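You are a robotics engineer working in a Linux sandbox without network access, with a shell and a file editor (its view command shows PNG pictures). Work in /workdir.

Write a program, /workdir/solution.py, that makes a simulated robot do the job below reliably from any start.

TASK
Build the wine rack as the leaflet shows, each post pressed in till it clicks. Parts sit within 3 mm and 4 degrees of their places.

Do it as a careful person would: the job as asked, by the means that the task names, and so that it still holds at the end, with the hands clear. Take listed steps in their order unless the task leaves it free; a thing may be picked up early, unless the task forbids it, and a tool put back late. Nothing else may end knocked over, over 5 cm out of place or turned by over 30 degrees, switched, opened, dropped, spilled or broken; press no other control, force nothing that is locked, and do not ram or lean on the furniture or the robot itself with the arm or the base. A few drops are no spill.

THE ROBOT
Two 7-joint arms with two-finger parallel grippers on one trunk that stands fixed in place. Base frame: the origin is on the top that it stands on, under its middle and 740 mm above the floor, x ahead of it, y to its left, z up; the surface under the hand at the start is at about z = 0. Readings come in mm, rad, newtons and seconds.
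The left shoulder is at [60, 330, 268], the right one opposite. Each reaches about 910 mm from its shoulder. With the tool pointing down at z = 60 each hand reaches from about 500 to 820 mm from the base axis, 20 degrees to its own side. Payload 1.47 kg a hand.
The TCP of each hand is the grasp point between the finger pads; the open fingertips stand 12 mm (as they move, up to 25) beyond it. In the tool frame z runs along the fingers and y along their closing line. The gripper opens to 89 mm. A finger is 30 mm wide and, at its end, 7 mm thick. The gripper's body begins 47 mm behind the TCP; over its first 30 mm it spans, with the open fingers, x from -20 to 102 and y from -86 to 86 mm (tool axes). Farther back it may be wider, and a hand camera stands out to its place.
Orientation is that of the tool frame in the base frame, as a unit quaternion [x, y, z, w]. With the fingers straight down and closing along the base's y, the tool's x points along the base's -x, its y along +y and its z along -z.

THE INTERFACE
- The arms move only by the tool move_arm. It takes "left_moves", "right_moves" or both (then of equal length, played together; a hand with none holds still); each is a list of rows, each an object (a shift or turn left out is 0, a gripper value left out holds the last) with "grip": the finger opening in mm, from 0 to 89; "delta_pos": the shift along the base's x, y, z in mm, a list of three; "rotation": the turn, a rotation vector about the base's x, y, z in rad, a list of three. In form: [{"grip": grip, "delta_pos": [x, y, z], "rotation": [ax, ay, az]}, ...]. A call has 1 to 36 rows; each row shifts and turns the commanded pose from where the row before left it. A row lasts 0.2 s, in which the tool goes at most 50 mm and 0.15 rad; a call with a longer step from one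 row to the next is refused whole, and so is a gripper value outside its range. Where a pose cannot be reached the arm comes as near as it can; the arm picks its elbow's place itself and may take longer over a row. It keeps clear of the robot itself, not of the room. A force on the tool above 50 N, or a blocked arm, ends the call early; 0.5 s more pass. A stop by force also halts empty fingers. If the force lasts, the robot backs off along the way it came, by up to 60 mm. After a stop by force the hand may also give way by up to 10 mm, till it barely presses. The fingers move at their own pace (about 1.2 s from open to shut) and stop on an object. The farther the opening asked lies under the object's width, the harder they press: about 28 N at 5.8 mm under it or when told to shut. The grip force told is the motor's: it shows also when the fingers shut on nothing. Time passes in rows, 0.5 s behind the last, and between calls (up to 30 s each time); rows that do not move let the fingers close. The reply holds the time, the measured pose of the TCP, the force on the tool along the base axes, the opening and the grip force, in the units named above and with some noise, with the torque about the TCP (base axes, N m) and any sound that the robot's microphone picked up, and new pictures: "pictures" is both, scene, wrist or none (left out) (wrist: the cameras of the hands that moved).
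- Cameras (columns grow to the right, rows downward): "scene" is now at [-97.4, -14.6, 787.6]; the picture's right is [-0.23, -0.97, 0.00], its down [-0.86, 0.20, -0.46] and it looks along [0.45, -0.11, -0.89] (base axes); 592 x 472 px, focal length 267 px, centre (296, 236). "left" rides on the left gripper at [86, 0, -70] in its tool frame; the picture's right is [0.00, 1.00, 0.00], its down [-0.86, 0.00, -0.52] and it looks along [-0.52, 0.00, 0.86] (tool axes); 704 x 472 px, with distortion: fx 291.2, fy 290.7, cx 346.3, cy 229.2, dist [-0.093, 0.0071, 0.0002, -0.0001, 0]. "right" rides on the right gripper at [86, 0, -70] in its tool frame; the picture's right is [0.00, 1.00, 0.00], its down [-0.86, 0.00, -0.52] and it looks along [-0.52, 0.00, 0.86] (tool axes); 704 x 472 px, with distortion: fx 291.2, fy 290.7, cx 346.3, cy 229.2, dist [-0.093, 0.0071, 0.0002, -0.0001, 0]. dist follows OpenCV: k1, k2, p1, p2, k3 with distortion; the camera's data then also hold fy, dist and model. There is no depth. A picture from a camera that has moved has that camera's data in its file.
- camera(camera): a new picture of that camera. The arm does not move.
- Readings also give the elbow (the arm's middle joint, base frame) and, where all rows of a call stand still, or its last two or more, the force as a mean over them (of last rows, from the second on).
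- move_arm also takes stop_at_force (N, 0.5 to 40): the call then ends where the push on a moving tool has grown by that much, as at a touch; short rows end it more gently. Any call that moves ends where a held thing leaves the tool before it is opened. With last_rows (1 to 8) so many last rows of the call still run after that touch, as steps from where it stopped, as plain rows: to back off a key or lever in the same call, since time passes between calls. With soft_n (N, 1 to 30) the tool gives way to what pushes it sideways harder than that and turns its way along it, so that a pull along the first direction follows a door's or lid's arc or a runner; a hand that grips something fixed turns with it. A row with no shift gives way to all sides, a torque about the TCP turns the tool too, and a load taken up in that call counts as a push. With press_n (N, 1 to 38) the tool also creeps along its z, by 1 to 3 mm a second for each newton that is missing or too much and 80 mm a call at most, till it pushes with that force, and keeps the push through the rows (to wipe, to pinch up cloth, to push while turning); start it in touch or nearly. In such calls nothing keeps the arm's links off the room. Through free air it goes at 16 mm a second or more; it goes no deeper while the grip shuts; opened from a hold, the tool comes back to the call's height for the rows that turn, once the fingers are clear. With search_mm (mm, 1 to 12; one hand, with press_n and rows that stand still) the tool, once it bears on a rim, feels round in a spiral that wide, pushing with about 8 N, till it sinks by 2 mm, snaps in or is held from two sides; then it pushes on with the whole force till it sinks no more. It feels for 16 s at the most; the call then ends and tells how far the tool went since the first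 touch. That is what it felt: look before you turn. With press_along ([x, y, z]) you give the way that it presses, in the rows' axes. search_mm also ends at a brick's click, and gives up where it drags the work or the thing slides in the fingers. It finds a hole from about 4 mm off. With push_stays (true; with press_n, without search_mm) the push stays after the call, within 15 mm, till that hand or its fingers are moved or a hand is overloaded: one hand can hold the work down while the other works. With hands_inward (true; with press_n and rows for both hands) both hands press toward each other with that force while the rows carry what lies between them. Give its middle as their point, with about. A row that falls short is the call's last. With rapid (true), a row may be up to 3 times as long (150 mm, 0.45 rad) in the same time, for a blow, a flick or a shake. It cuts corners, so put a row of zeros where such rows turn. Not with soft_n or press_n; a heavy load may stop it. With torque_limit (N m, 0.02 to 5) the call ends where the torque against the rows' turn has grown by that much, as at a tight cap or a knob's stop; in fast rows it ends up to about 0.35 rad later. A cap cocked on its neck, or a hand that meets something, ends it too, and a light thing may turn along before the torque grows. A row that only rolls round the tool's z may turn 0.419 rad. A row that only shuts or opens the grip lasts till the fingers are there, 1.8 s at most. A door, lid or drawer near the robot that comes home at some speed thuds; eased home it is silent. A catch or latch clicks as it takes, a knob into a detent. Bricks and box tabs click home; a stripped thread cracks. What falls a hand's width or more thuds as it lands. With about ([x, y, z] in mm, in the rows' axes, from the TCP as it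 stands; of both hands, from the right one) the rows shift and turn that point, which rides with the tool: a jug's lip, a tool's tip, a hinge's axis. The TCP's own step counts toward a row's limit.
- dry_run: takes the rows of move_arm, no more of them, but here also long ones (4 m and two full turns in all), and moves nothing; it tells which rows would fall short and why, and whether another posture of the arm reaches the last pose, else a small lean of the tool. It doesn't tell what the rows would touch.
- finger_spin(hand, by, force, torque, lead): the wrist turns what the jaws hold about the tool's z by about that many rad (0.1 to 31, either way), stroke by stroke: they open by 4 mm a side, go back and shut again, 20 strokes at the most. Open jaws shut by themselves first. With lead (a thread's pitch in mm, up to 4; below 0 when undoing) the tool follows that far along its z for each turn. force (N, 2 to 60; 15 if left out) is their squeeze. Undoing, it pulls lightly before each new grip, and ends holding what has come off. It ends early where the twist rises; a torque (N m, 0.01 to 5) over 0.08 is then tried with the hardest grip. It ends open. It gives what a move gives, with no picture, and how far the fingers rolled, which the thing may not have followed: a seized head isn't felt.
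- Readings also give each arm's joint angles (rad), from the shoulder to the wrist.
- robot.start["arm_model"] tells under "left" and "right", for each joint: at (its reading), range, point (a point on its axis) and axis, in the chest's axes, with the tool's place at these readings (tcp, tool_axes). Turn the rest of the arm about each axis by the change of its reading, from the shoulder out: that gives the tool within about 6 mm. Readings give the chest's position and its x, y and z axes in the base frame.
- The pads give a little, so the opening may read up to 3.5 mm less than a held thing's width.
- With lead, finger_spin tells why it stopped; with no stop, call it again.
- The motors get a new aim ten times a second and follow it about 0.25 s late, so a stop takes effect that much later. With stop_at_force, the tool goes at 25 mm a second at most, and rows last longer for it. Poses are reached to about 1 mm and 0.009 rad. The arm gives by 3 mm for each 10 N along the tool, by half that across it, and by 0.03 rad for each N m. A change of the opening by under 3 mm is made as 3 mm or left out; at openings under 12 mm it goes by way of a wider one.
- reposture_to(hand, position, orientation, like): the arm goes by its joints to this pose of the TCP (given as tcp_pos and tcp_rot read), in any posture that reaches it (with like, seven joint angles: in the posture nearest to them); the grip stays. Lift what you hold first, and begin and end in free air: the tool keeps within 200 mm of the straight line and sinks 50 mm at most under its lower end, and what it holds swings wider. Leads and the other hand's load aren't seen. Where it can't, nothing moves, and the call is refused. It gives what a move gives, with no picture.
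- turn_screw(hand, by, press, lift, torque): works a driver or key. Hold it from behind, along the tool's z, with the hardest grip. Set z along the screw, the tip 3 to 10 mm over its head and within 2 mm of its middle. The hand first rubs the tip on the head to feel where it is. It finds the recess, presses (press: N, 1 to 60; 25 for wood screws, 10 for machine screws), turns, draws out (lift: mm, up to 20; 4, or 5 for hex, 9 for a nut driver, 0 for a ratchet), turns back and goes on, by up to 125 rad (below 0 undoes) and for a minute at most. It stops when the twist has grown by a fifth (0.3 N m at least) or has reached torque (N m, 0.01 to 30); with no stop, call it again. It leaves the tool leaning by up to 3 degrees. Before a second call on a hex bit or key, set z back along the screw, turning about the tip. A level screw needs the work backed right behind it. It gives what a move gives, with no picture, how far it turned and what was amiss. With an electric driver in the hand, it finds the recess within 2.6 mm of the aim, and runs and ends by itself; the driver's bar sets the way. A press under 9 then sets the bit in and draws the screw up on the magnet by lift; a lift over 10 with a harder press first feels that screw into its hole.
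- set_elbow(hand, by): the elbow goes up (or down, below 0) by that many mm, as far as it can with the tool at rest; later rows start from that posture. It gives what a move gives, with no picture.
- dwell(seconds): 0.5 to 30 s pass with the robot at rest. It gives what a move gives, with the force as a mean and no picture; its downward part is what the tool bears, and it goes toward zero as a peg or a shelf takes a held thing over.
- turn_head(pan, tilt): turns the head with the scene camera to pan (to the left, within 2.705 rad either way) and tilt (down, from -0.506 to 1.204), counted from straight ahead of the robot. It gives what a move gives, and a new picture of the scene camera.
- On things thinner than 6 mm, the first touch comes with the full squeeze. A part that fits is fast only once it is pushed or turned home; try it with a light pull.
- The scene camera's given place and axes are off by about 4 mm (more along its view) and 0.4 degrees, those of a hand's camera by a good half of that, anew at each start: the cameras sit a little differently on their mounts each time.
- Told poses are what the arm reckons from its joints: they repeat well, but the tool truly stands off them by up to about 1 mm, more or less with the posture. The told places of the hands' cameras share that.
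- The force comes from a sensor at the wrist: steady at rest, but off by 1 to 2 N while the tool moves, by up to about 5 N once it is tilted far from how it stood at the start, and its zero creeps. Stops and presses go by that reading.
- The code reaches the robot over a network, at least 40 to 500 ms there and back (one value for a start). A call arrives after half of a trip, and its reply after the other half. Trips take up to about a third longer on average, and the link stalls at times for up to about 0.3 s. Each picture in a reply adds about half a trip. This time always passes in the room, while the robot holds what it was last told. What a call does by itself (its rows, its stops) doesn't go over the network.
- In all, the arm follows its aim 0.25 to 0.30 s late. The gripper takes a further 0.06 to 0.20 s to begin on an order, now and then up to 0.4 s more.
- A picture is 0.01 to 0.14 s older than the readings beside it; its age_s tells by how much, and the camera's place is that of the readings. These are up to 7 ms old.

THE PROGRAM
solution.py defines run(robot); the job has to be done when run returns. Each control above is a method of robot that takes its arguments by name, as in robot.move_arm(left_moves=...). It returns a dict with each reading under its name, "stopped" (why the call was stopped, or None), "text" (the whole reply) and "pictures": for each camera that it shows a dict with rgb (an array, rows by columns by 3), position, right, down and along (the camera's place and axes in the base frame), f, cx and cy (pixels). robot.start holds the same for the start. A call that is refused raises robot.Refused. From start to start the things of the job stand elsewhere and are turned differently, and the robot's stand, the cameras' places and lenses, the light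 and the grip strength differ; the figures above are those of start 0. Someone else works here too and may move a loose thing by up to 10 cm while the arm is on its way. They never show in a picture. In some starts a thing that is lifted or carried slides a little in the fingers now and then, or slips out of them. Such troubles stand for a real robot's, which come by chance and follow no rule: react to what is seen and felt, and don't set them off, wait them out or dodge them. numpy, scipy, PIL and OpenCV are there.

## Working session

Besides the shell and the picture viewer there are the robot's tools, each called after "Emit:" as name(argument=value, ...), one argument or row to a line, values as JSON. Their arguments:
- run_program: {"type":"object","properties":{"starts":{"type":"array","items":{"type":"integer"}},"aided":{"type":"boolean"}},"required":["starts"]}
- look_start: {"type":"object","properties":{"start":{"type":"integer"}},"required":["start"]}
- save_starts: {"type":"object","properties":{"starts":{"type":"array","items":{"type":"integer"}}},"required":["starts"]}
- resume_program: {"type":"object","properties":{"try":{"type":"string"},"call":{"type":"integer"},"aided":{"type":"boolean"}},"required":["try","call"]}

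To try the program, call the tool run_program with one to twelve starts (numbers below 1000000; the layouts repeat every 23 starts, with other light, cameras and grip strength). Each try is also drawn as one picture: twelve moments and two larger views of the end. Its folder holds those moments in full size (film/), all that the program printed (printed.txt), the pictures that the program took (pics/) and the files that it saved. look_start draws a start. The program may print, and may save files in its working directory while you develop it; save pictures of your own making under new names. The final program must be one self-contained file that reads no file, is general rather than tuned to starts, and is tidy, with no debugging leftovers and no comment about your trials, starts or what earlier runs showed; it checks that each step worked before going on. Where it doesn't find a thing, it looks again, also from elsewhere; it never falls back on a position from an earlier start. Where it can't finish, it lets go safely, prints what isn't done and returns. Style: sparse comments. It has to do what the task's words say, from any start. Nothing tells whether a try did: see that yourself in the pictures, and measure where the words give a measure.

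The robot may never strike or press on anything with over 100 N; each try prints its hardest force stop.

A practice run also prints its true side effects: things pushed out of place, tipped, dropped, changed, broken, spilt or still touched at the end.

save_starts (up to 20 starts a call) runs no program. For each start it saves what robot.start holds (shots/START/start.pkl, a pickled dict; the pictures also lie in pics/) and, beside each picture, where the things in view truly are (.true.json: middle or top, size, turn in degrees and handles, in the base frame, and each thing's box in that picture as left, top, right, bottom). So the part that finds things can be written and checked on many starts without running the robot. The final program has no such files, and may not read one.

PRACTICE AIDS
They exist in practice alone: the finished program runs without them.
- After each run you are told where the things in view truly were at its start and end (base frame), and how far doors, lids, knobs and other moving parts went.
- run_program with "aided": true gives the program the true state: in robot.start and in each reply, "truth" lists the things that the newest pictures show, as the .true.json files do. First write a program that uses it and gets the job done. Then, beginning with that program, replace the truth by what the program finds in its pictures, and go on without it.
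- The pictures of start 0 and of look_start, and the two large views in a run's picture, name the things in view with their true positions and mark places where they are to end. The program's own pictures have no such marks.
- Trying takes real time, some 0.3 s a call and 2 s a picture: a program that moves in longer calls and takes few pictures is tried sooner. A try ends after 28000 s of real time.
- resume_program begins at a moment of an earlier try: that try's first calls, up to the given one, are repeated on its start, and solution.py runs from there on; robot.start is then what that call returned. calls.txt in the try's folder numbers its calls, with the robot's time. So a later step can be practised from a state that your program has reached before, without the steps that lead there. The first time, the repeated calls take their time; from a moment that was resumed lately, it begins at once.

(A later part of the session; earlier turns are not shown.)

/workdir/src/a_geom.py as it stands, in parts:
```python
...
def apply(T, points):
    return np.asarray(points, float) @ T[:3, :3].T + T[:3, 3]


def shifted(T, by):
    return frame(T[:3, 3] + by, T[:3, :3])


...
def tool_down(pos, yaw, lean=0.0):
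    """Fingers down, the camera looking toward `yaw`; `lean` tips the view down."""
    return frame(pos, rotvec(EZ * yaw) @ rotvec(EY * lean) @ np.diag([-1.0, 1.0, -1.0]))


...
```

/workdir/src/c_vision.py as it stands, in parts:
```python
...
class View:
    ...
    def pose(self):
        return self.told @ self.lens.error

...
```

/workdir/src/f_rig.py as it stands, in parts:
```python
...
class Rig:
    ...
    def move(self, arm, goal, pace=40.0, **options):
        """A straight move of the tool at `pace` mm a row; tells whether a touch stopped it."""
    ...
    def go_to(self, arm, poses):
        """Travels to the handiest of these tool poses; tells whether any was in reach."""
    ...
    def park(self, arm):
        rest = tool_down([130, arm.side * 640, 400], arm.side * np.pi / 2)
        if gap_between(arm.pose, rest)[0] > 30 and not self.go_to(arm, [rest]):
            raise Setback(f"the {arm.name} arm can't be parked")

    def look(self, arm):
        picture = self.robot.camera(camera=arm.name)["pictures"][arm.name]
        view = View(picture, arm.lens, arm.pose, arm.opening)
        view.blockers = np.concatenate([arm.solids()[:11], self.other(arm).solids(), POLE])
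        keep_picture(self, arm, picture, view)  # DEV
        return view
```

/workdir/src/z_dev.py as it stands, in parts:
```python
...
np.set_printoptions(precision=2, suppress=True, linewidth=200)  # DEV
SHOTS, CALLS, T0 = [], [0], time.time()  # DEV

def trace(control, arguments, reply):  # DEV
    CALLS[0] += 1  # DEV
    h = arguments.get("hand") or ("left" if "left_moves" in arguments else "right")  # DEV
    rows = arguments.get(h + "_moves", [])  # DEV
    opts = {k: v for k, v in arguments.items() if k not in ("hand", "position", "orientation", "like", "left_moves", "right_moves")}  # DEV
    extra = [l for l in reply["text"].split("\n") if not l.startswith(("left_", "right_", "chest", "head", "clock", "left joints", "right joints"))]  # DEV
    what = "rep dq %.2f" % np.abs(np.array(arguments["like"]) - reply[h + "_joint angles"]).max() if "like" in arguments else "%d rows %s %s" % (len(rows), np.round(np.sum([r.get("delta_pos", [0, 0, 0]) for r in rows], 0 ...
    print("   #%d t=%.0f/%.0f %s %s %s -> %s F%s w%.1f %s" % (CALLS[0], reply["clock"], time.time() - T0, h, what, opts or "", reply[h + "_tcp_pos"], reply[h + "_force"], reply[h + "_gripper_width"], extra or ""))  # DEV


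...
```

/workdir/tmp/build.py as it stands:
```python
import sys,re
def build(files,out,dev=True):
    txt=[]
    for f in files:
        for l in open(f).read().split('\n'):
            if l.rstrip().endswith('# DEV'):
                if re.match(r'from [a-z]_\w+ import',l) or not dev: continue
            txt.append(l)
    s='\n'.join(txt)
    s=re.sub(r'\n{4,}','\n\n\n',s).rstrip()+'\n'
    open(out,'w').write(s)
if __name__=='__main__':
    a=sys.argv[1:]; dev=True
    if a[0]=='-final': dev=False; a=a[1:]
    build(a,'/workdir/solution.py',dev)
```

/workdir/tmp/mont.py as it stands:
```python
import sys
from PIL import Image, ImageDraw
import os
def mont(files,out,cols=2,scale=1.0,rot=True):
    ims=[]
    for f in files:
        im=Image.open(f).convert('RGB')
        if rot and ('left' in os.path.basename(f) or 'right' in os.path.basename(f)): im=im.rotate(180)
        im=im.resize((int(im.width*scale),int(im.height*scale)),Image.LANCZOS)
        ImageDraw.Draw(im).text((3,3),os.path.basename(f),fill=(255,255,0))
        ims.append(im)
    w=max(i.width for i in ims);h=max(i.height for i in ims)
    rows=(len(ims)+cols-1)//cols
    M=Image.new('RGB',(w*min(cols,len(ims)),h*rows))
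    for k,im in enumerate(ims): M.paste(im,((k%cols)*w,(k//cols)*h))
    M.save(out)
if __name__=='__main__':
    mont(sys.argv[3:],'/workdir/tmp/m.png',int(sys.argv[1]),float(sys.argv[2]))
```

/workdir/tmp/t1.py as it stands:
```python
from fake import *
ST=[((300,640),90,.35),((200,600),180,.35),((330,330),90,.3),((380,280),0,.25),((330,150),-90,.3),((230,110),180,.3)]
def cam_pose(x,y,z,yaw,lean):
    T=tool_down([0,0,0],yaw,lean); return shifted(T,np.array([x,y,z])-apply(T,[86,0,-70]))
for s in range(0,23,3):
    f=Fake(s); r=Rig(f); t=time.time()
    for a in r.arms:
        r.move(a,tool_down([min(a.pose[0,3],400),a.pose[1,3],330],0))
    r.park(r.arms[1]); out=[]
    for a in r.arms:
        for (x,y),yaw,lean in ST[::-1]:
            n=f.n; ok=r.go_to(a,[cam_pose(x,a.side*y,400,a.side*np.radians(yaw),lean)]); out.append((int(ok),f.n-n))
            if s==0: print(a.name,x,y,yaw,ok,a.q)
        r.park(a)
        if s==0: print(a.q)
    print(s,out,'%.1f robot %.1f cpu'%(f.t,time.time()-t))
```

Emit:
run_program(
  starts=[1],
)

```text
start 1: the program ran to its end; ended at 138 s after 97 calls; force stops 0; side effects: none; picture: runs/007_start1/film.png
truly, at the start (base frame, mm): wine rack base middle [234.0, 81.0, 18.0], turned 93.0 degrees; neck rail middle [414.0, 74.0, 18.0], turned -115.0 degrees; bottle rail middle [242.0, -114.0, 18.0], turned 179.0 degrees; neck rail middle [356.0, 272.0, 18.0], turned -8.0 degrees; bottle rail middle [273.0, -181.0, 18.0], turned -1.0 degrees; neck rail middle [302.0, 379.0, 18.0], turned 3.0 degrees; bottle rail middle [329.0, -254.0, 18.0], turned 5.0 degrees; top bar middle [261.0, 521.0, 19.0], turned -58.0 degrees; top bar middle [370.0, -478.0, 16.0], turned 52.0 degrees; rack post middle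 [245.0, 435.0, 51.0], turned -90.0 degrees; rack post middle [310.0, 435.0, 51.0], turned -90.0 degrees; rack post middle [245.0, -315.0, 51.0], turned -90.0 degrees; rack post middle [310.0, -315.0, 51.0], turned -90.0 degrees; rack post middle [375.0, 435.0, 51.0], turned -90.0 degrees; rack post middle [440.0, 435.0, 51.0], turned -90.0 degrees; rack post middle [375.0, -315.0, 51.0], turned -90.0 degrees
truly, at the end (base frame, mm): wine rack base middle [234.0, 81.0, 18.0], turned 93.0 degrees; neck rail middle [414.0, 74.0, 18.0], turned -115.0 degrees; bottle rail middle [242.0, -114.0, 18.0], turned 179.0 degrees; neck rail middle [356.0, 272.0, 18.0], turned -8.0 degrees; bottle rail middle [273.0, -181.0, 18.0], turned -1.0 degrees; neck rail middle [302.0, 379.0, 18.0], turned 3.0 degrees; bottle rail middle [329.0, -254.0, 18.0], turned 5.0 degrees; top bar middle [261.0, 521.0, 19.0], turned -58.0 degrees; top bar middle [370.0, -478.0, 16.0], turned 52.0 degrees; rack post middle [245.0, 435.0, 51.0], turned -90.0 degrees; rack post middle [310.0, 435.0, 51.0], turned -90.0 degrees; rack post middle [245.0, -315.0, 51.0], turned -90.0 degrees; rack post middle [310.0, -315.0, 51.0], turned -90.0 degrees; rack post middle [375.0, 435.0, 51.0], turned -90.0 degrees; rack post middle [440.0, 435.0, 51.0], turned -90.0 degrees; rack post middle [375.0, -315.0, 51.0], turned -90.0 degrees
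29, 31, 33 (row 23: joint 2, 4 at its end (1 is at the shoulder); short by 9.0 mm and 0.0 rad; another posture of the arm reaches the last pose)
  room [47.0, 48.0, 54.0, 59.0, 59.0, 59.0, 59.0, 59.0, 59.0, 59.0, 58.0, 54.0, 48.0, 42.0, 36.0, 29.0, 23.0, 17.0, 11.0, 5.0, -1.0, -7.0, -12.0, -17.0, -22.0, -27.0, -32.0, -36.0, -40.0, -43.0, -47.0, -49.0, -53.0, -55.0]
  slack [0.39, 0.32, 0.28, 0.25, 0.22, 0.2, 0.18, 0.15, 0.13, 0.11, 0.09, 0.07, 0.04, 0.02, 0.0, -0.02, -0.04, -0.06, -0.08, -0.1, -0.11, -0.13, -0.15, -0.17, -0.18, -0.2, -0.22, -0.23, -0.25, -0.26, -0.27, -0.28, -0.29, -0.3]
   #71 t=137/69 left rep dq 0.02  -> [329.6, 400.0, 200.5] F[0.3, 0.0, 0.2] w21.7 
yaw -1.57 [120, 350, 60] left hand would fall short: row 21, 22, 23, 24, 25, 26, 27, 28, 29, 30, 31, 32, 33, 34 (row 21: joint 2, 4 at its end (1 is at the shoulder); short by 8.0 mm and 0.0 rad; no clear posture reaches the last pose from here)
  room [47.0, 46.0, 48.0, 54.0, 54.0, 54.0, 53.0, 53.0, 53.0, 52.0, 52.0, 51.0, 46.0, 39.0, 32.0, 25.0, 18.0, 11.0, 4.0, -3.0, -11.0, -18.0, -26.0, -34.0, -43.0, -53.0, -66.0, nan, nan, nan, nan, nan, nan, nan]
  slack [0.39, 0.32, 0.28, 0.24, 0.22, 0.2, 0.17, 0.15, 0.13, 0.1, 0.08, 0.06, 0.03, 0.01, -0.02, -0.04, -0.06, -0.09, -0.11, -0.14, -0.16, -0.19, -0.21, -0.24, -0.27, -0.3, -0.35, nan, nan, nan, nan, nan, nan, nan]
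yaw -1.57 [150, 480, 60] every row is in reach
  room [47.0, 46.0, 48.0, 54.0, 54.0, 53.0, 53.0, 53.0, 53.0, 52.0, 52.0, 51.0, 51.0, 51.0, 50.0, 50.0, 49.0, 46.0, 42.0, 39.0, 35.0, 31.0, 28.0, 25.0, 22.0, 19.0, 16.0, 14.0, 11.0, 9.0, 7.0, 6.0, 4.0, 3.0]
  slack [0.39, 0.32, 0.28, 0.24, 0.23, 0.21, 0.19, 0.18, 0.16, 0.15, 0.13, 0.12, 0.1, 0.09, 0.07, 0.06, 0.05, 0.04, 0.02, 0.01, 0.0, -0.01, -0.02, -0.03, -0.04, -0.05, -0.06, -0.06, -0.07, -0.07, -0.08, -0.08, -0.09, -0.09]
yaw -1.57 [150, 250, 60] left hand would fall short: row 23, 24, 25, 26, 27, 29, 31, 33 (row 23: joint 2, 4 at its end (1 is at the shoulder); short by 9.0 mm and 0.0 rad; another posture of the arm reaches the last pose)
  room [47.0, 46.0, 48.0, 54.0, 54.0, 54.0, 54.0, 54.0, 53.0, 53.0, 53.0, 53.0, 49.0, 43.0, 37.0, 31.0, 24.0, 18.0, 12.0, 6.0, 0.0, -5.0, -11.0, -16.0, -21.0, -26.0, -31.0, -35.0, -39.0, -43.0, -46.0, -49.0, -52.0, -55.0]
  slack [0.39, 0.32, 0.28, 0.24, 0.22, 0.2, 0.18, 0.15, 0.13, 0.11, 0.09, 0.06, 0.04, 0.02, 0.0, -0.02, -0.04, -0.06, -0.08, -0.1, -0.12, -0.14, -0.15, -0.17, -0.19, -0.2, -0.22, -0.23, -0.25, -0.26, -0.27, -0.28, -0.29, -0.3]
```

```bash
cd /workdir && cut -c1-330 runs/007_start1/printed.txt | grep -v "slack\|  room" | head -90; ls runs/007_start1/pics | grep png; python tmp/mont.py 4 0.68 $(ls runs/007_start1/pics/*.png | tail -18)
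```

```text
   #1 t=1/1 left 3 rows [-23.4   0.   81.2]   -> [399.7, 187.3, 330.1] F[-0.1, 0.2, -0.2] w88.9 
   #2 t=2/1 right 1 rows [-14.2   0.   30.5]   -> [399.3, -207.4, 330.2] F[-0.2, -0.8, -0.2] w88.9 
   #3 t=5/2 right rep dq 0.00  -> [129.8, -639.9, 399.5] F[0.0, 0.0, 0.1] w88.9 
   #4 t=9/4 left rep dq 0.04  -> [368.9, 135.0, 319.1] F[-0.3, -0.2, 0.1] w88.9 
   #5 t=12/5 left rep dq 0.04  -> [330.3, 88.3, 307.5] F[-0.1, -0.4, -0.1] w88.9 
   #7 t=14/7 left rep dq 0.04  -> [168.1, 110.0, 307.3] F[0.2, 0.1, 0.5] w88.9 
   #9 t=17/8 left rep dq 0.01  -> [317.2, 343.7, 297.4] F[0.0, 0.0, 0.3] w88.9 
   #10 t=19/9 left rep dq 0.03  -> [142.7, 600.1, 304.7] F[0.2, 0.0, 0.4] w88.9 
   #12 t=22/11 left rep dq 0.06  -> [300.0, 696.9, 305.0] F[0.1, 0.6, 0.0] w88.9 
   #14 t=24/13 left rep dq 0.01  -> [410.7, 452.6, 307.2] F[-0.1, 0.1, 0.3] w88.9 
   #16 t=26/14 left rep dq 0.01  -> [129.0, 640.1, 399.9] F[-0.1, 0.1, -0.2] w88.9 
   #17 t=28/15 right rep dq 0.00  -> [280.4, -427.1, 346.0] F[-0.2, -0.5, 0.1] w88.9 
   #18 t=31/16 right rep dq 0.02  -> [357.4, -285.7, 329.7] F[-0.2, -0.2, 0.2] w88.9 
   #19 t=34/17 right rep dq 0.01  -> [329.9, -88.4, 307.4] F[-0.3, -0.5, -0.2] w88.9 
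   #21 t=36/19 right rep dq 0.04  -> [167.8, -109.9, 307.7] F[-0.2, 0.2, 0.1] w88.9 
   #23 t=38/20 right rep dq 0.01  -> [317.8, -342.8, 297.7] F[-0.2, 0.1, 0.3] w88.9 
   #24 t=41/21 right rep dq 0.03  -> [142.6, -600.0, 304.4] F[-0.1, -0.1, 0.2] w88.9 
   #26 t=44/23 right rep dq 0.04  -> [300.0, -697.7, 304.7] F[-0.4, -0.3, 0.3] w88.9 
   #28 t=46/25 right rep dq 0.01  -> [410.8, -452.6, 307.3] F[0.0, -0.3, 0.3] w88.9 
   #30 t=48/26 right rep dq 0.00  -> [131.0, -640.0, 400.2] F[-0.2, -0.3, -0.1] w88.9 
   #31 t=50/27 left 1 rows [0 0 0] 22.0  -> [130.0, 640.0, 399.9] F[-0.2, -0.1, 0.2] w21.7 
   #32 t=52/28 right 1 rows [0 0 0] 44.0  -> [129.9, -640.0, 400.3] F[-0.1, 0.0, 0.1] w43.7 
   #33 t=56/30 left rep dq 0.01  -> [381.6, 265.0, 361.9] F[1.2, 1.4, 0.4] w21.7 
   #34 t=60/31 left rep dq 0.02  -> [302.4, 7.5, 330.2] F[3.1, 2.4, 0.2] w21.7 
   #35 t=62/32 right rep dq 0.01  -> [357.2, -127.9, 329.6] F[0.4, -0.2, 0.3] w43.7 
opposite True True
   #36 t=63/33 left 1 rows [-0.2  0.3 -0.4]   -> [302.6, 7.9, 329.3] F[3.1, 2.1, 0.3] w21.7 
   #37 t=64/33 left 1 rows [-0.1  0.1  0.7]   -> [302.6, 9.0, 330.3] F[3.1, 2.2, 0.2] w21.7 
   #38 t=65/34 left 1 rows [-0.1 -1.  -0.3]   -> [302.1, 7.6, 329.8] F[3.2, 2.2, 0.3] w21.7 
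   #39 t=66/34 left 1 rows [0.4 0.4 0.2]   -> [302.3, 7.7, 329.9] F[3.2, 2.4, 0.2] w21.7 
0 gap [23.98] every row is in reach
-10 gap [13.98] every row is in reach
-20 gap [3.98] every row is in reach
-30 gap [-2.38] every row is in reach
-45 gap [-2.44] every row is in reach
20 gap [30.] every row is in reach
   #40 t=72/37 right 7 rows [  0.2 120.2   0.2]  {'stop_at_force': 8} -> [357.1, -7.1, 329.6] F[0.0, -0.1, 0.3] w43.7 
   #43 t=74/39 right 4 rows [   0.4 -120.9    0.4]   -> [357.8, -128.8, 330.0] F[0.3, 0.4, 0.3] w43.7 
   #44 t=77/40 right rep dq 0.00  -> [129.7, -640.6, 400.5] F[0.0, -0.1, -0.1] w43.7 
   #45 t=80/42 left rep dq 0.01  -> [380.3, 265.6, 361.5] F[1.4, 1.4, 0.2] w21.7 
   #46 t=84/43 left rep dq 0.00  -> [129.7, 640.2, 399.4] F[-0.1, 0.0, -0.1] w21.7 
   #47 t=86/44 left rep dq 0.01  -> [424.8, 365.7, 361.0] F[0.2, 0.5, 0.5] w21.7 
   #48 t=88/45 left rep dq 0.01  -> [307.4, 5.5, 336.1] F[0.7, 0.8, 0.2] w21.7 
   #49 t=90/46 right rep dq 0.01  -> [369.0, -400.5, 408.4] F[0.0, -0.2, 0.5] w43.7 
   #50 t=92/47 right rep dq 0.00  -> [352.1, -90.8, 421.1] F[0.2, -0.3, -0.2] w43.7 
square True True
   #51 t=93/48 left 1 rows [ 0.1  0.1 -0.3]   -> [307.3, 5.5, 335.9] F[1.0, 1.4, 0.2] w21.7 
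   #52 t=94/48 left 1 rows [ 0.2  0.2 -0.2]   -> [307.4, 6.3, 334.8] F[1.0, 1.2, 0.1] w21.7 
   #53 t=95/48 left 1 rows [ 0.1 -0.6  0.9]   -> [307.6, 5.6, 335.7] F[0.7, 1.4, 0.1] w21.7 
   #54 t=96/49 right 1 rows [ 0.1  0.8 -0.5]   -> [352.6, -89.8, 420.1] F[-0.3, -0.1, 0.0] w43.7 
   #55 t=97/49 right 1 rows [-0.1 -0.7  0.4]   -> [352.5, -90.1, 420.5] F[0.0, -0.4, 0.3] w43.7 
   #56 t=98/49 right 1 rows [ 0.  -0.4  0. ]   -> [352.7, -90.3, 420.3] F[0.1, -0.1, 0.0] w43.7 
   #57 t=98/50 right 1 rows [-0.2 -0.2  0.2]   -> [352.7, -91.2, 420.7] F[0.0, -0.2, 0.1] w43.7 
0 gap [4.37] every row is in reach
-10 gap [0.43] every row is in reach
-20 gap [-9.02] every row is in reach
-30 gap [-11.93] every row is in reach
-45 gap [-19.72] every row is in reach
20 gap [17.08] every row is in reach
   #58 t=104/52 right 7 rows [ -0.2  85.5 -85. ]  {'stop_at_force': 8} -> [352.1, -6.0, 335.7] F[-0.2, -0.1, 0.1] w43.7 
   #61 t=106/55 right 3 rows [  0.4 -84.5  84.8]   -> [352.6, -90.8, 421.1] F[0.1, -0.1, 0.4] w43.7 
   #62 t=108/56 right rep dq 0.01  -> [368.6, -401.3, 409.2] F[0.2, -0.1, 0.2] w43.7 
   #63 t=111/57 right rep dq 0.00  -> [129.4, -640.3, 400.0] F[0.1, 0.1, 0.1] w43.7 
   #64 t=113/58 left rep dq 0.01  -> [424.0, 366.6, 360.7] F[0.6, 0.5, 0.4] w21.7 
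   #65 t=116/59 left rep dq 0.00  -> [130.0, 639.6, 399.7] F[0.0, 0.0, 0.0] w21.7 
   #66 t=120/61 left rep dq 0.00  -> [290.4, 503.2, 338.5] F[0.1, -0.2, 0.4] w21.7 
   #67 t=124/62 left rep dq 0.01  -> [329.5, 400.5, 200.4] F[0.0, -0.1, 0.2] w21.7 
yaw 0 [120, 350, 60] left hand would fall short: row 16, 17, 18, 19, 20, 21, 22, 23, 24, 25, 26, 27, 28, 29, 30, 31, 32, 33, 34 (row 16: joint 4, 7 at its end (1 is at the shoulder); short by 8.0 mm and 0.0 rad; no clear posture reaches the last pose from here)
yaw 0 [150, 480, 60] every row is in reach
yaw 0 [150, 250, 60] left hand would fall short: row 16, 17, 18, 19, 20, 21, 22, 23, 24, 25, 26, 27, 28, 29, 30, 31, 32, 33, 34 (row 16: the arm would meet the robot's body; short by 6.0 mm and 0.0 rad; another posture of the arm reaches the last pose)
   #68 t=128/64 left rep dq 0.02  -> [328.3, 399.3, 206.9] F[-0.3, 0.1, 0.0] w21.7 
   #69 t=131/66 left rep dq 0.01  -> [330.3, 400.3, 200.0] F[-0.3, 0.1, -0.1] w21.7 
yaw 1.57 [120, 350, 60] left hand would fall short: row 21, 22, 23, 24, 25, 26, 27, 28, 29, 30, 31, 32, 33, 34 (row 21: joint 2, 4 at its end (1 is at the shoulder); short by 8.0 mm and 0.0 rad; no clear posture reaches the last pose from here)
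yaw 1.57 [150, 480, 60] every row is in reach
yaw 1.57 [150, 250, 60] left hand would fall short: row 23, 24, 25, 26, 27, 29, 31, 33 (row 23: joint 2, 4 at its end (1 is at the shoulder); short by 9.0 mm and 0.0 rad; another posture of the arm reaches the last pose)
   #70 t=134/68 left rep dq 0.01  -> [330.1, 400.1, 199.6] F[-0.1, -0.2, 0.2] w21.7 
yaw 3.14 [120, 350, 60] left hand would fall short: row 21, 22, 23, 24, 25, 26, 27, 28, 29, 30, 31, 32, 33, 34 (row 21: joint 2, 4 at its end (1 is at the shoulder); short by 8.0 mm and 0.0 rad; no clear posture reaches the last pose from here)
yaw 3.14 [150, 480, 60] every row is in reach
yaw 3.14 [150, 250, 60] left hand would fall short: row 23, 24, 25, 26, 27, 29, 31, 33 (row 23: joint 2, 4 at its end (1 is at the shoulder); short by 9.0 mm and 0.0 rad; another posture of the arm reaches the last pose)
   #71 t=137/69 left rep dq 0.02  -> [329.6, 400.0, 200.5] F[0.3, 0.0, 0.2] w21.7 
yaw -1.57 [120, 350, 60] left hand would fall short: row 21, 22, 23, 24, 25, 26, 27, 28, 29, 30, 31, 32, 33, 34 (row 21: joint 2, 4 at its end (1 is at the shoulder); short by 8.0 mm and 0.0 rad; no clear posture reaches the last pose from here)
yaw -1.57 [150, 480, 60] every row is in reach
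yaw -1.57 [150, 250, 60] left hand would fall short: row 23, 24, 25, 26, 27, 29, 31, 33 (row 23: joint 2, 4 at its end (1 is at the shoulder); short by 9.0 mm and 0.0 rad; another posture of the arm reaches the last pose)
000_left.png
000_right.png
000_scene.png
007_left.png
010_left.png
013_left.png
016_left.png
018_left.png
025_right.png
027_right.png
031_right.png
034_right.png
036_right.png
058_right.png
059_left.png
060_scene.png
088_right.png
089_left.png
090_scene.png
```

View /workdir/tmp/m.png

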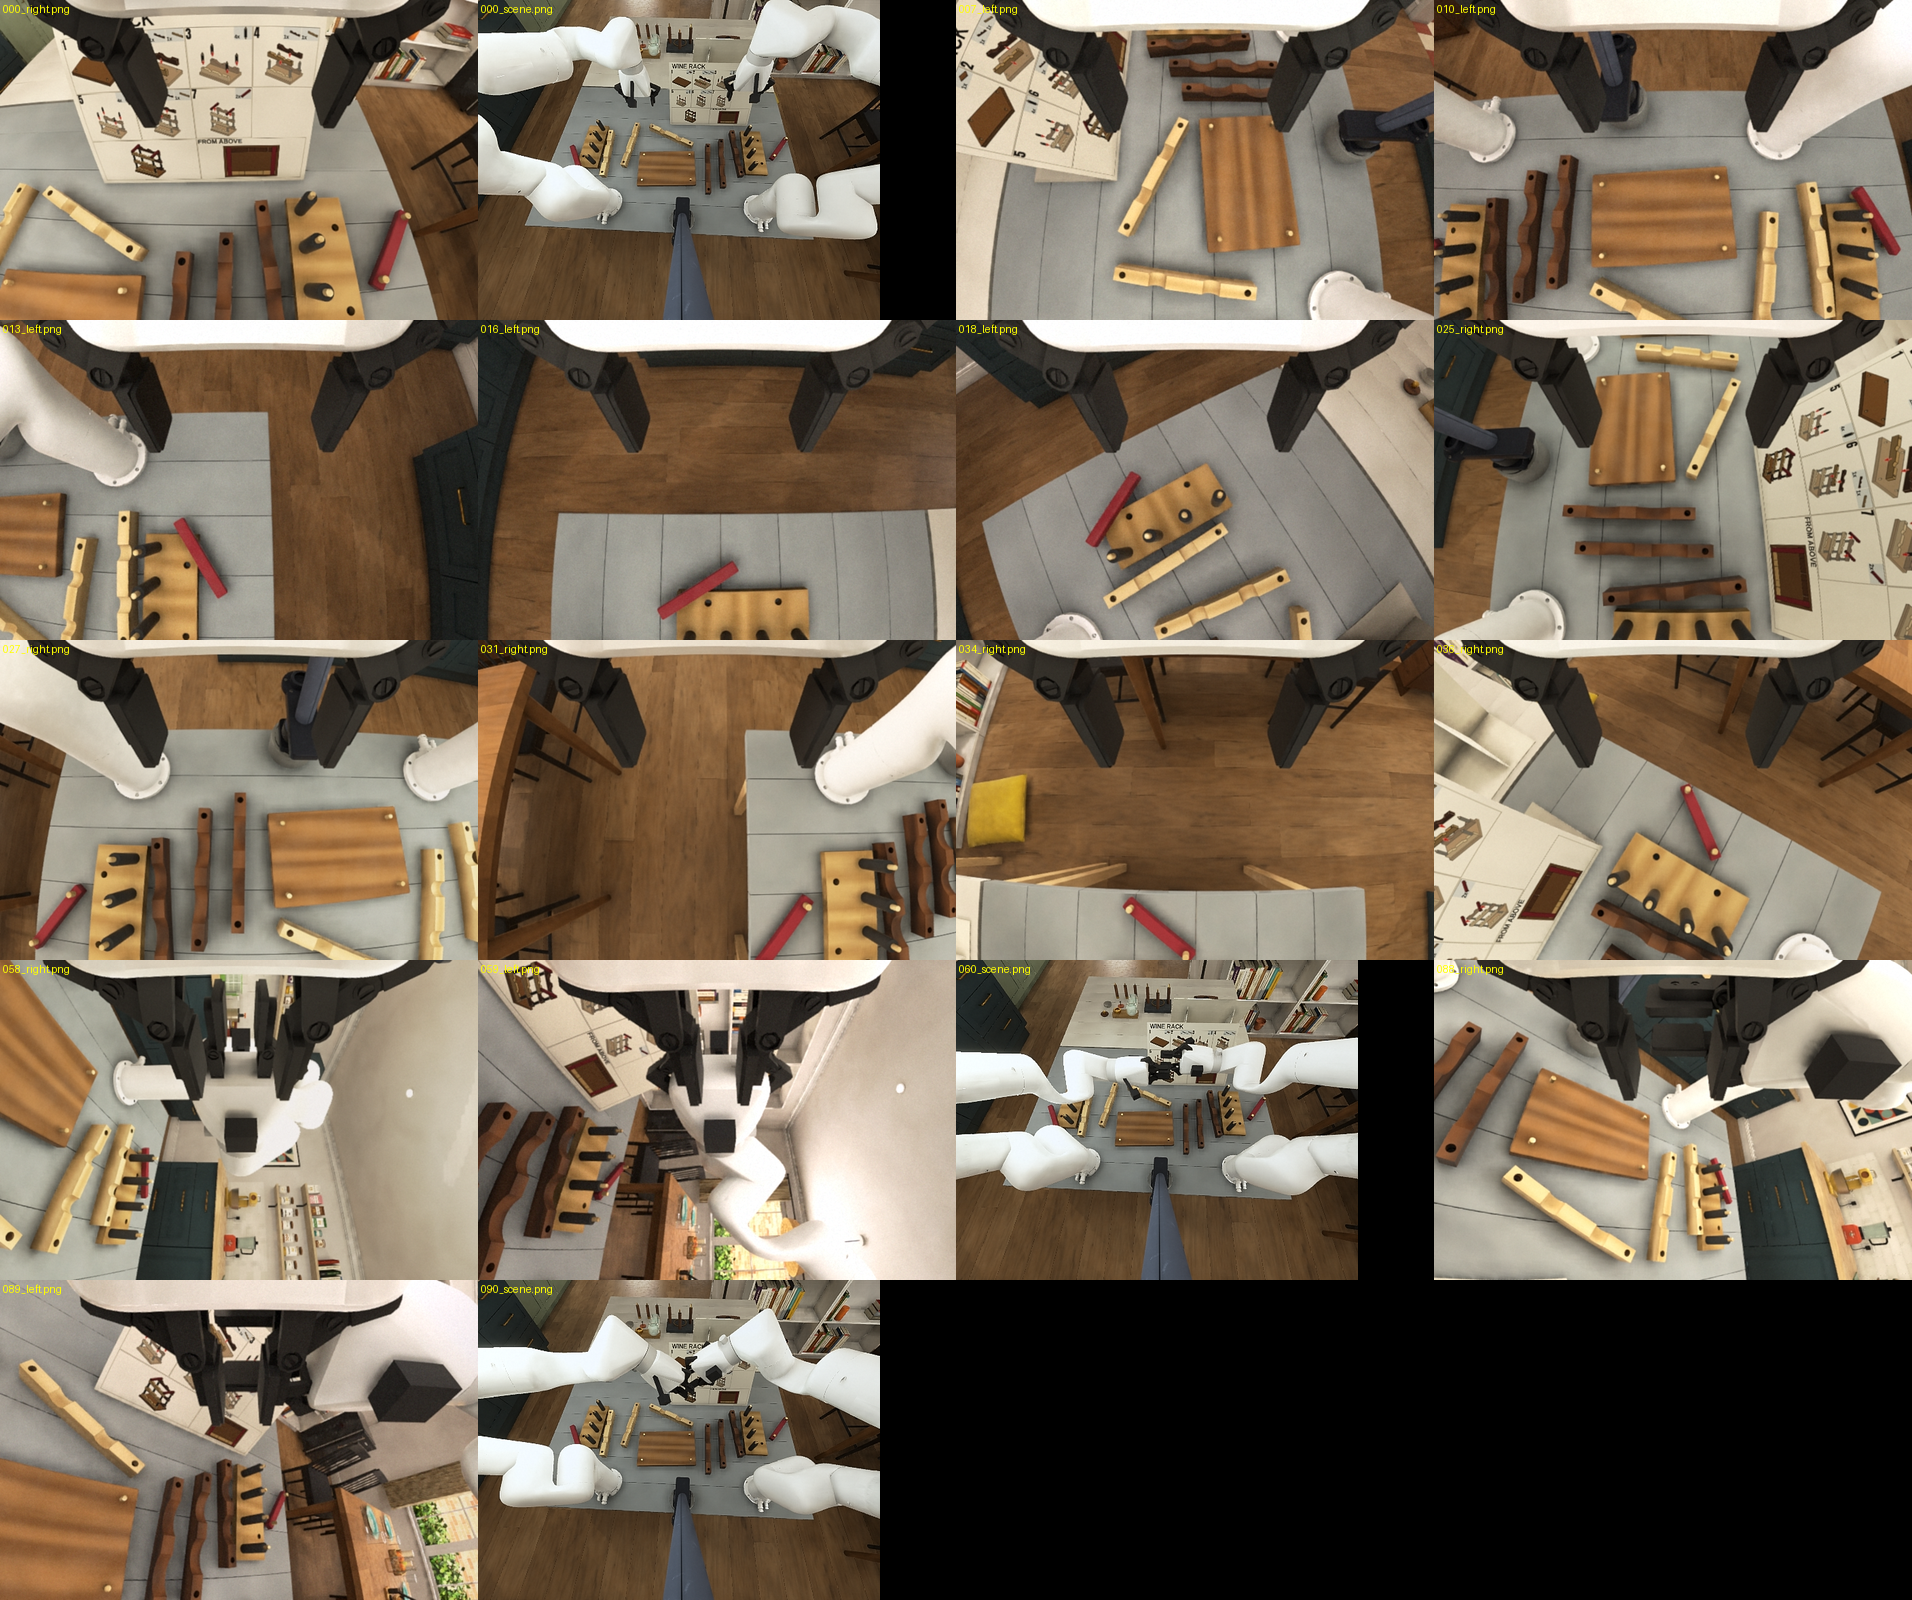

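```bash
cd /workdir && cat > tmp/e5.py <<'EOF'
ST=[((330,150),-90,.3),((210,110),180,.3),((480,200),180,.45),((480,540),-150,.45),((300,660),-90,.4),((130,600),180,.35)]
def cam_pose(x,y,z,yaw,lean):
    T=tool_down([0,0,0],yaw,lean); return shifted(T,np.array([x,y,z])-apply(T,[86,0,-70]))
def run(robot):
    r=Rig(robot)
    for a in r.arms:
        r.move(a,tool_down([min(a.pose[0,3],400),a.pose[1,3],330],0))
    r.park(r.arms[1])
    for a in r.arms:
        for (x,y),yaw,lean in ST:
            if r.go_to(a,[cam_pose(x,a.side*y,400,a.side*np.radians(yaw),lean)]): r.look(a)
            else: print('NO',x,y)
        r.park(a)
    print('.'*3000)
EOF
python tmp/build.py src/{a_geom,b_shapes,c_vision,d_kin,e_arm,f_rig,z_dev}.py tmp/e5.py; cd tmp; sed -i 's/^ST=.*/ST=[((330,150),-90,.3),((210,110),180,.3),((480,200),180,.45),((480,540),-150,.45),((300,660),-90,.4),((130,600),180,.35)][::-1]/' t1.py; python t1.py | head -16; sed -i "s/    print('.'\*3000)//" e5.py; cd ..; sed -i 's/^    print("   #%d t=/    TRACE.write("   #%d t=/; s/extra or ""))  # DEV/extra or "") + "\\n"); TRACE.flush()  # DEV/; s/^SHOTS, CALLS, T0 = \[\], \[0\], time.time()/SHOTS, CALLS, T0, TRACE = [], [0], time.time(), open("trace.txt", "w")/' src/z_dev.py; python tmp/build.py src/{a_geom,b_shapes,c_vision,d_kin,e_arm,f_rig,z_dev}.py tmp/e5.py; df -h . | tail -1
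```

```text
left 330 150 -90 True [ 0.84 -0.21  0.02  2.02 -0.19  1.57  2.45]
left 210 110 180 True [ 1.62 -0.93 -0.08  2.55 -0.36  1.52  1.59]
left 480 200 180 True [ 0.44 -0.6  -0.02  2.52 -0.26  0.82  0.56]
left 480 540 -150 False [ 0.44 -0.6  -0.02  2.52 -0.26  0.82  0.56]
left 300 660 -90 True [-0.76 -0.6   0.05  2.47 -0.32  1.03  0.99]
left 130 600 180 True [-1.17 -0.81 -0.46  2.45  0.02  1.41 -1.51]
[-0.46 -0.65 -0.56  2.   -0.33  1.71 -2.54]
right 330 150 -90 True [ 0.84 -0.21  0.02  2.02 -0.19  1.57  2.45]
right 210 110 180 True [ 1.62 -0.93 -0.08  2.55 -0.36  1.52  1.59]
right 480 200 180 True [ 0.44 -0.6  -0.02  2.52 -0.26  0.82  0.56]
right 480 540 -150 False [ 0.44 -0.6  -0.02  2.52 -0.26  0.82  0.56]
right 300 660 -90 True [-0.76 -0.6   0.05  2.47 -0.32  1.03  0.99]
right 130 600 180 True [-1.17 -0.81 -0.46  2.45  0.02  1.41 -1.51]
[-0.46 -0.65 -0.56  2.   -0.33  1.71 -2.54]
0 [(1, 2), (1, 2), (1, 1), (0, 0), (1, 2), (1, 1), (1, 3), (1, 2), (1, 1), (0, 0), (1, 3), (1, 1)] 56.0 robot 0.3 cpu
3 [(1, 2), (1, 2), (1, 1), (0, 0), (1, 2), (1, 1), (1, 3), (1, 2), (1, 1), (0, 0), (1, 3), (1, 1)] 52.0 robot 0.4 cpu
/dev/vda        252G  1.7G   80G   3% /
```

Emit:
run_program(
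  starts=[0,12,21],
)

```text
start 0: the program ran to its end; ended at 70 s after 37 calls; force stops 0; side effects: none; picture: runs/008_start0/film.png
truly, at the start (base frame, mm): wine rack base middle [338.0, -184.0, 18.0], turned 58.0 degrees; neck rail middle [314.0, 33.0, 18.0], turned -2.0 degrees; bottle rail middle [301.0, -393.0, 18.0], turned -1.0 degrees; neck rail middle [92.0, 71.0, 18.0], turned -97.0 degrees; bottle rail middle [182.0, -448.0, 18.0], turned 4.0 degrees; neck rail middle [495.0, 118.0, 18.0], turned -3.0 degrees; bottle rail middle [328.0, -506.0, 18.0], turned 3.0 degrees; top bar middle [279.0, 330.0, 11.0], turned -41.0 degrees; top bar middle [294.0, -710.0, 16.0], turned 132.0 degrees; rack post middle [195.0, 185.0, 51.0], turned -90.0 degrees; rack post middle [260.0, 185.0, 51.0], turned -90.0 degrees; rack post middle [195.0, -565.0, 51.0], turned -90.0 degrees; rack post middle [260.0, -565.0, 51.0], turned -90.0 degrees; rack post middle [325.0, 185.0, 51.0], turned -90.0 degrees; rack post middle [390.0, 185.0, 51.0], turned -90.0 degrees; rack post middle [325.0, -565.0, 51.0], turned -90.0 degrees
truly, at the end (base frame, mm): wine rack base middle [338.0, -184.0, 18.0], turned 58.0 degrees; neck rail middle [314.0, 33.0, 18.0], turned -2.0 degrees; bottle rail middle [301.0, -393.0, 18.0], turned -1.0 degrees; neck rail middle [92.0, 71.0, 18.0], turned -97.0 degrees; bottle rail middle [182.0, -448.0, 18.0], turned 4.0 degrees; neck rail middle [495.0, 118.0, 18.0], turned -3.0 degrees; bottle rail middle [328.0, -506.0, 18.0], turned 3.0 degrees; top bar middle [279.0, 330.0, 11.0], turned -41.0 degrees; top bar middle [294.0, -710.0, 16.0], turned 132.0 degrees; rack post middle [195.0, 185.0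, 51.0], turned -90.0 degrees; rack post middle [260.0, 185.0, 51.0], turned -90.0 degrees; rack post middle [195.0, -565.0, 51.0], turned -90.0 degrees; rack post middle [260.0, -565.0, 51.0], turned -90.0 degrees; rack post middle [325.0, 185.0, 51.0], turned -90.0 degrees; rack post middle [390.0, 185.0, 51.0], turned -90.0 degrees; rack post middle [325.0, -565.0, 51.0], turned -90.0 degrees
NO 480 540
NO 480 540

start 12: the program ran to its end; ended at 68 s after 35 calls; force stops 0; side effects: none; picture: runs/008_start12/film.png
truly, at the start (base frame, mm): wine rack base middle [462.0, 7.0, 18.0], turned 2.0 degrees; neck rail middle [442.0, 142.0, 18.0], turned 175.0 degrees; bottle rail middle [365.0, -201.0, 18.0], turned -19.0 degrees; neck rail middle [486.0, 205.0, 18.0], turned -173.0 degrees; bottle rail middle [386.0, -329.0, 18.0], turned -8.0 degrees; neck rail middle [390.0, 275.0, 18.0], turned -178.0 degrees; bottle rail middle [176.0, -125.0, 18.0], turned 105.0 degrees; top bar middle [141.0, 54.0, 16.0], turned -68.0 degrees; rack post middle [245.0, 335.0, 51.0], turned -90.0 degrees; rack post middle [310.0, 335.0, 51.0], turned -90.0 degrees; rack post middle [245.0, -415.0, 51.0], turned -90.0 degrees; rack post middle [310.0, -415.0, 51.0], turned -90.0 degrees; rack post middle [375.0, 335.0, 51.0], turned -90.0 degrees; rack post middle [440.0, 335.0, 51.0], turned -90.0 degrees; rack post middle [375.0, -415.0, 51.0], turned -90.0 degrees; rack post middle [440.0, -415.0, 51.0], turned -90.0 degrees
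truly, at the end (base frame, mm): wine rack base middle [462.0, 7.0, 18.0], turned 2.0 degrees; neck rail middle [442.0, 142.0, 18.0], turned 175.0 degrees; bottle rail middle [365.0, -201.0, 18.0], turned -19.0 degrees; neck rail middle [486.0, 205.0, 18.0], turned -173.0 degrees; bottle rail middle [386.0, -329.0, 18.0], turned -8.0 degrees; neck rail middle [390.0, 275.0, 18.0], turned -178.0 degrees; bottle rail middle [176.0, -125.0, 18.0], turned 105.0 degrees; top bar middle [141.0, 54.0, 16.0], turned -68.0 degrees; top bar middle [144.0, -484.0, 16.0], turned 165.0 degrees; rack post middle [245.0, 335.0, 51.0], turned -90.0 degrees; rack post middle [310.0, 335.0, 51.0], turned -90.0 degrees; rack post middle [245.0, -415.0, 51.0], turned -90.0 degrees; rack post middle [310.0, -415.0, 51.0], turned -90.0 degrees; rack post middle [375.0, 335.0, 51.0], turned -90.0 degrees; rack post middle [440.0, 335.0, 51.0], turned -90.0 degrees; rack post middle [375.0, -415.0, 51.0], turned -90.0 degrees
NO 480 540
NO 480 540

start 21: the program crashed; ended at 21 s after 9 calls; force stops 0; side effects: none; picture: runs/008_start21/film.png
truly, at the start (base frame, mm): wine rack base middle [390.0, -133.0, 18.0], turned 66.0 degrees; neck rail middle [350.0, 55.0, 18.0], turned 0.0 degrees; bottle rail middle [515.0, -453.0, 18.0], turned 94.0 degrees; neck rail middle [126.0, 64.0, 18.0], turned 80.0 degrees; bottle rail middle [285.0, -415.0, 18.0], turned -15.0 degrees; neck rail middle [358.0, 171.0, 18.0], turned 1.0 degrees; bottle rail middle [327.0, -660.0, 18.0], turned 9.0 degrees; top bar middle [368.0, 110.0, 16.0], turned 77.0 degrees; top bar middle [342.0, -575.0, 20.0], turned -90.0 degrees; rack post middle [245.0, 235.0, 51.0], turned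 -90.0 degrees; rack post middle [310.0, 235.0, 51.0], turned -90.0 degrees; rack post middle [245.0, -515.0, 51.0], turned -90.0 degrees; rack post middle [310.0, -515.0, 51.0], turned -90.0 degrees; rack post middle [375.0, 235.0, 51.0], turned -90.0 degrees; rack post middle [440.0, 235.0, 51.0], turned -90.0 degrees; rack post middle [375.0, -515.0, 51.0], turned -90.0 degrees
truly, at the end (base frame, mm): wine rack base middle [390.0, -133.0, 18.0], turned 66.0 degrees; neck rail middle [350.0, 55.0, 18.0], turned 0.0 degrees; bottle rail middle [515.0, -453.0, 18.0], turned 94.0 degrees; neck rail middle [126.0, 64.0, 18.0], turned 80.0 degrees; bottle rail middle [285.0, -415.0, 18.0], turned -15.0 degrees; neck rail middle [358.0, 171.0, 18.0], turned 1.0 degrees; bottle rail middle [327.0, -660.0, 18.0], turned 9.0 degrees; top bar middle [368.0, 110.0, 16.0], turned 77.0 degrees; top bar middle [342.0, -575.0, 20.0], turned -90.0 degrees; rack post middle [245.0, 235.0, 51.0], turned -90.0 degrees; rack post middle [310.0, 235.0, 51.0], turned -90.0 degrees; rack post middle [245.0, -515.0, 51.0], turned -90.0 degrees; rack post middle [310.0, -515.0, 51.0], turned -90.0 degrees; rack post middle [375.0, 235.0, 51.0], turned -90.0 degrees; rack post middle [440.0, 235.0, 51.0], turned -90.0 degrees; rack post middle [375.0, -515.0, 51.0], turned -90.0 degrees
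Traceback (most recent call last):
  File "solution.py", line 957, in run
    if r.go_to(a,[cam_pose(x,a.side*y,400,a.side*np.radians(yaw),lean)]): r.look(a)
       ~~~~~~~^^^^^^^^^^^^^^^^^^^^^^^^^^^^^^^^^^^^^^^^^^^^^^^^^^^^^^^^^^
  File "solution.py", line 910, in go_to
    self.travel(arm, posture)
    ~~~~~~~~~~~^^^^^^^^^^^^^^
  File "solution.py", line 891, in travel
    self.call("reposture_to", hand=arm.name, position=pose[:3, 3].tolist(), like=step.tolist(),
    ~~~~~~~~~^^^^^^^^^^^^^^^^^^^^^^^^^^^^^^^^^^^^^^^^^^^^^^^^^^^^^^^^^^^^^^^^^^^^^^^^^^^^^^^^^^
  File "solution.py", line 845, in call
    raise Setback(f"{control} was refused: {refusal}") from None
<run_path>.Setback: reposture_to was refused: it found no way there; nothing moved
```

```bash
cd /workdir; ls runs; tail -3 runs/*_start12/trace.txt; python tmp/mont.py 4 0.68 $(ls runs/*_start12/pics/*.png | tail -12)
```

```text
003_start1
004_start1
005_start1
006_start1
007_start1
008_start0
008_start12
008_start21
   #31 t=62/39 right rep dq 0.01  -> [300.6, -608.1, 302.8] F[0.1, 0.1, 0.3] w88.9 
   #33 t=66/42 right rep dq 0.04  -> [73.4, -599.5, 305.3] F[0.3, 0.1, 0.5] w88.9 
   #35 t=68/43 right rep dq 0.01  -> [129.9, -639.6, 400.5] F[-0.1, 0.1, -0.3] w88.9 
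```

View /workdir/tmp/m.png

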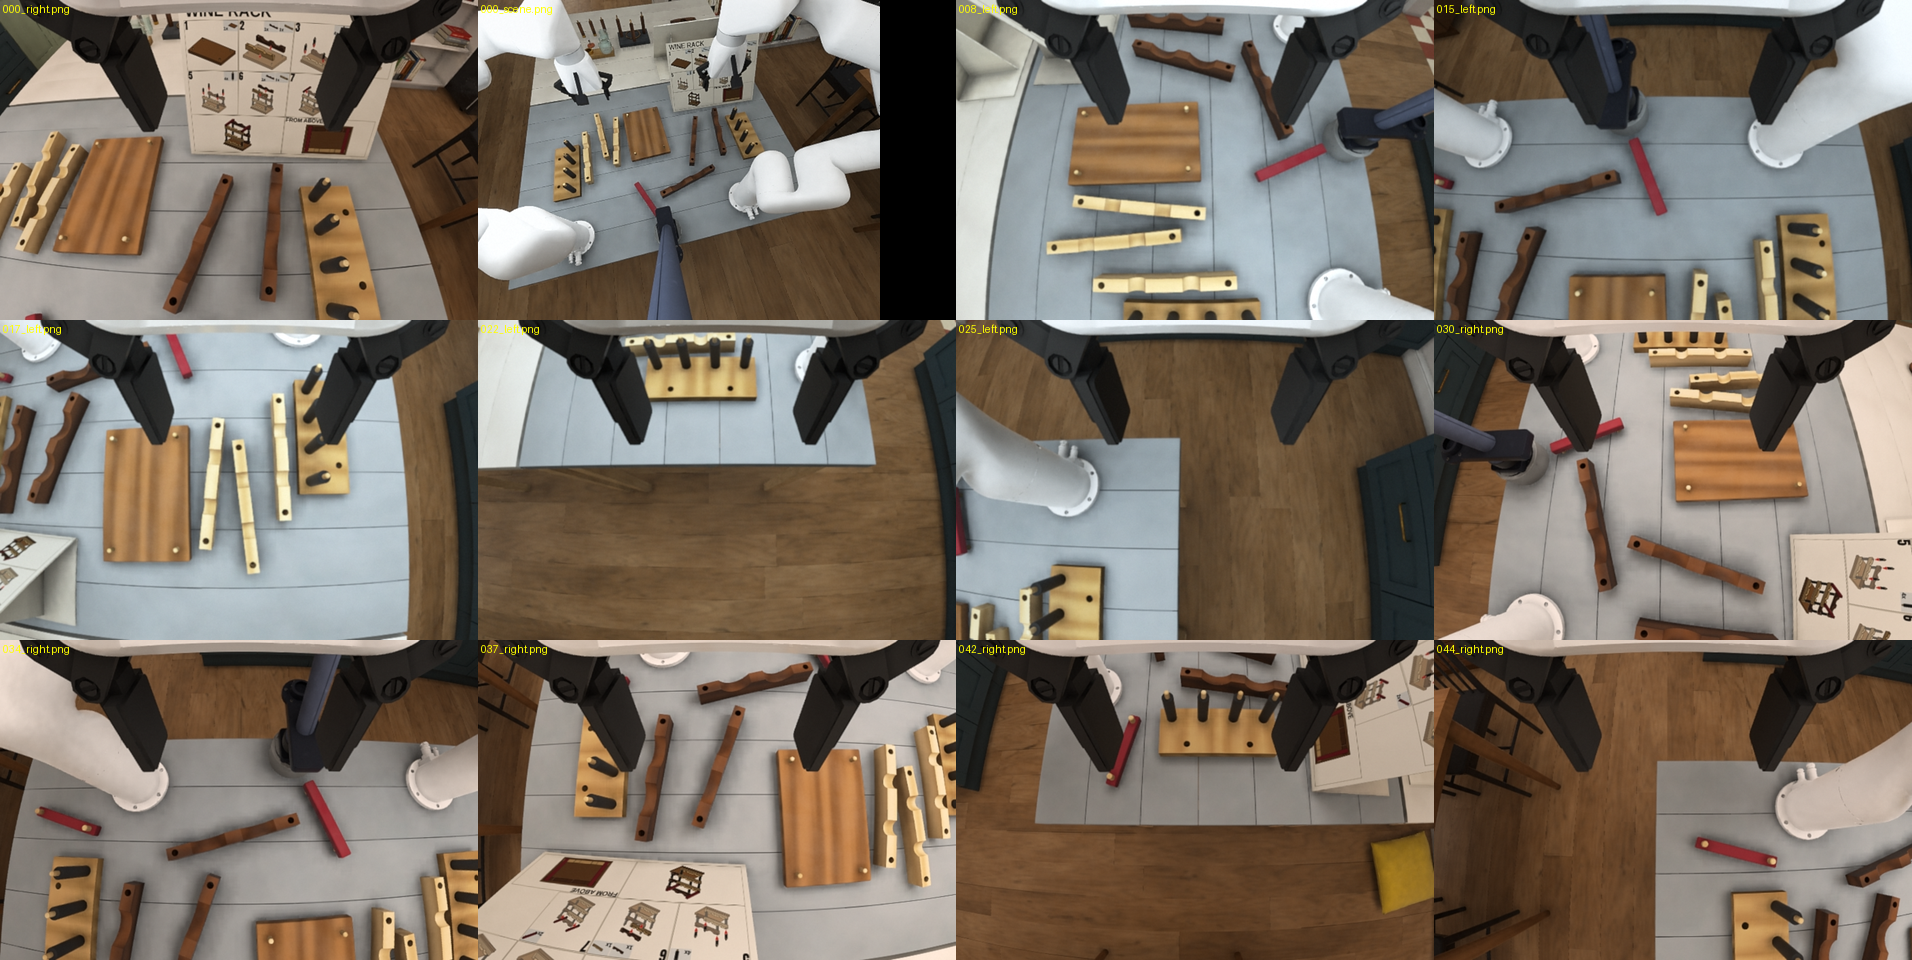

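```bash
cd /workdir && cat runs/008_start21/trace.txt; cut -c1-420 runs/008_start21/calls.txt | tail -6; cat runs/008_start0/trace.txt | head -12
```

```text
   #1 t=1/1 left 3 rows [-62.8   0.   70.3]   -> [399.2, -1.7, 329.9] F[0.2, -0.2, -0.2] w88.7 
   #2 t=2/1 right 1 rows [  0.    0.  -14.2]   -> [68.5, -731.3, 330.0] F[-0.2, 0.1, -0.1] w88.7 
   #3 t=5/3 right rep dq 0.00  -> [115.2, -677.2, 385.2] F[0.0, -0.2, -0.2] w88.7 
   #4 t=8/5 right rep dq 0.00  -> [130.3, -639.9, 400.2] F[-0.1, -0.1, -0.1] w88.7 
   #5 t=12/7 left rep dq 0.06  -> [362.0, 41.5, 317.6] F[0.2, -0.2, -0.2] w88.7 
   #6 t=15/8 left rep dq 0.01  -> [330.4, 88.9, 308.1] F[0.1, -0.1, 0.2] w88.7 
   #8 t=21/12 left rep dq 3.05  -> [249.1, 215.7, 651.0] F[0.0, -0.8, -0.3] w88.7 
3 5.1 s reposture_to
4 8.3 s reposture_to
5 11.8 s reposture_to
6 15.3 s reposture_to
7 15.3 s camera
8 20.8 s reposture_to
   #1 t=1/1 left 1 rows [ 0.   0.  -2.9]   -> [386.5, -62.3, 329.5] F[0.0, -0.1, -0.2] w88.7 
   #2 t=2/1 right 1 rows [ 0.   0.  -3.6]   -> [351.2, -480.4, 330.6] F[0.1, 0.1, 0.2] w88.7 
   #3 t=5/3 right rep dq 0.01  -> [255.1, -562.4, 396.8] F[0.2, 0.3, 0.1] w88.7 
   #4 t=9/5 right rep dq 0.00  -> [130.1, -640.3, 400.0] F[0.2, 0.0, 0.1] w88.7 
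   #5 t=12/7 left rep dq 0.04  -> [358.6, 12.1, 320.2] F[0.0, 0.3, -0.2] w88.7 
   #6 t=15/8 left rep dq 0.04  -> [329.7, 88.1, 308.1] F[0.1, 0.0, -0.4] w88.7 
   #8 t=21/12 left rep dq 3.06  -> [242.6, 215.2, 653.9] F[0.4, 0.2, 0.2] w88.7 
   #9 t=23/14 left rep dq 0.06  -> [359.1, 205.3, 904.9] F[0.7, 0.0, 0.0] w88.7 
   #10 t=26/15 left rep dq 0.05  -> [218.2, 97.4, 823.5] F[-0.4, -0.1, 0.2] w88.7 
   #11 t=28/16 left rep dq 0.08  -> [149.1, 110.6, 307.3] F[0.1, -0.1, 0.0] w88.7 
   #13 t=30/18 left rep dq 0.02  -> [433.2, 199.9, 299.1] F[0.1, -0.3, 0.1] w88.7 
   #15 t=32/20 left rep dq 0.01  -> [353.4, 6.6, 397.5] F[0.9, 0.3, -0.2] w88.7 
```

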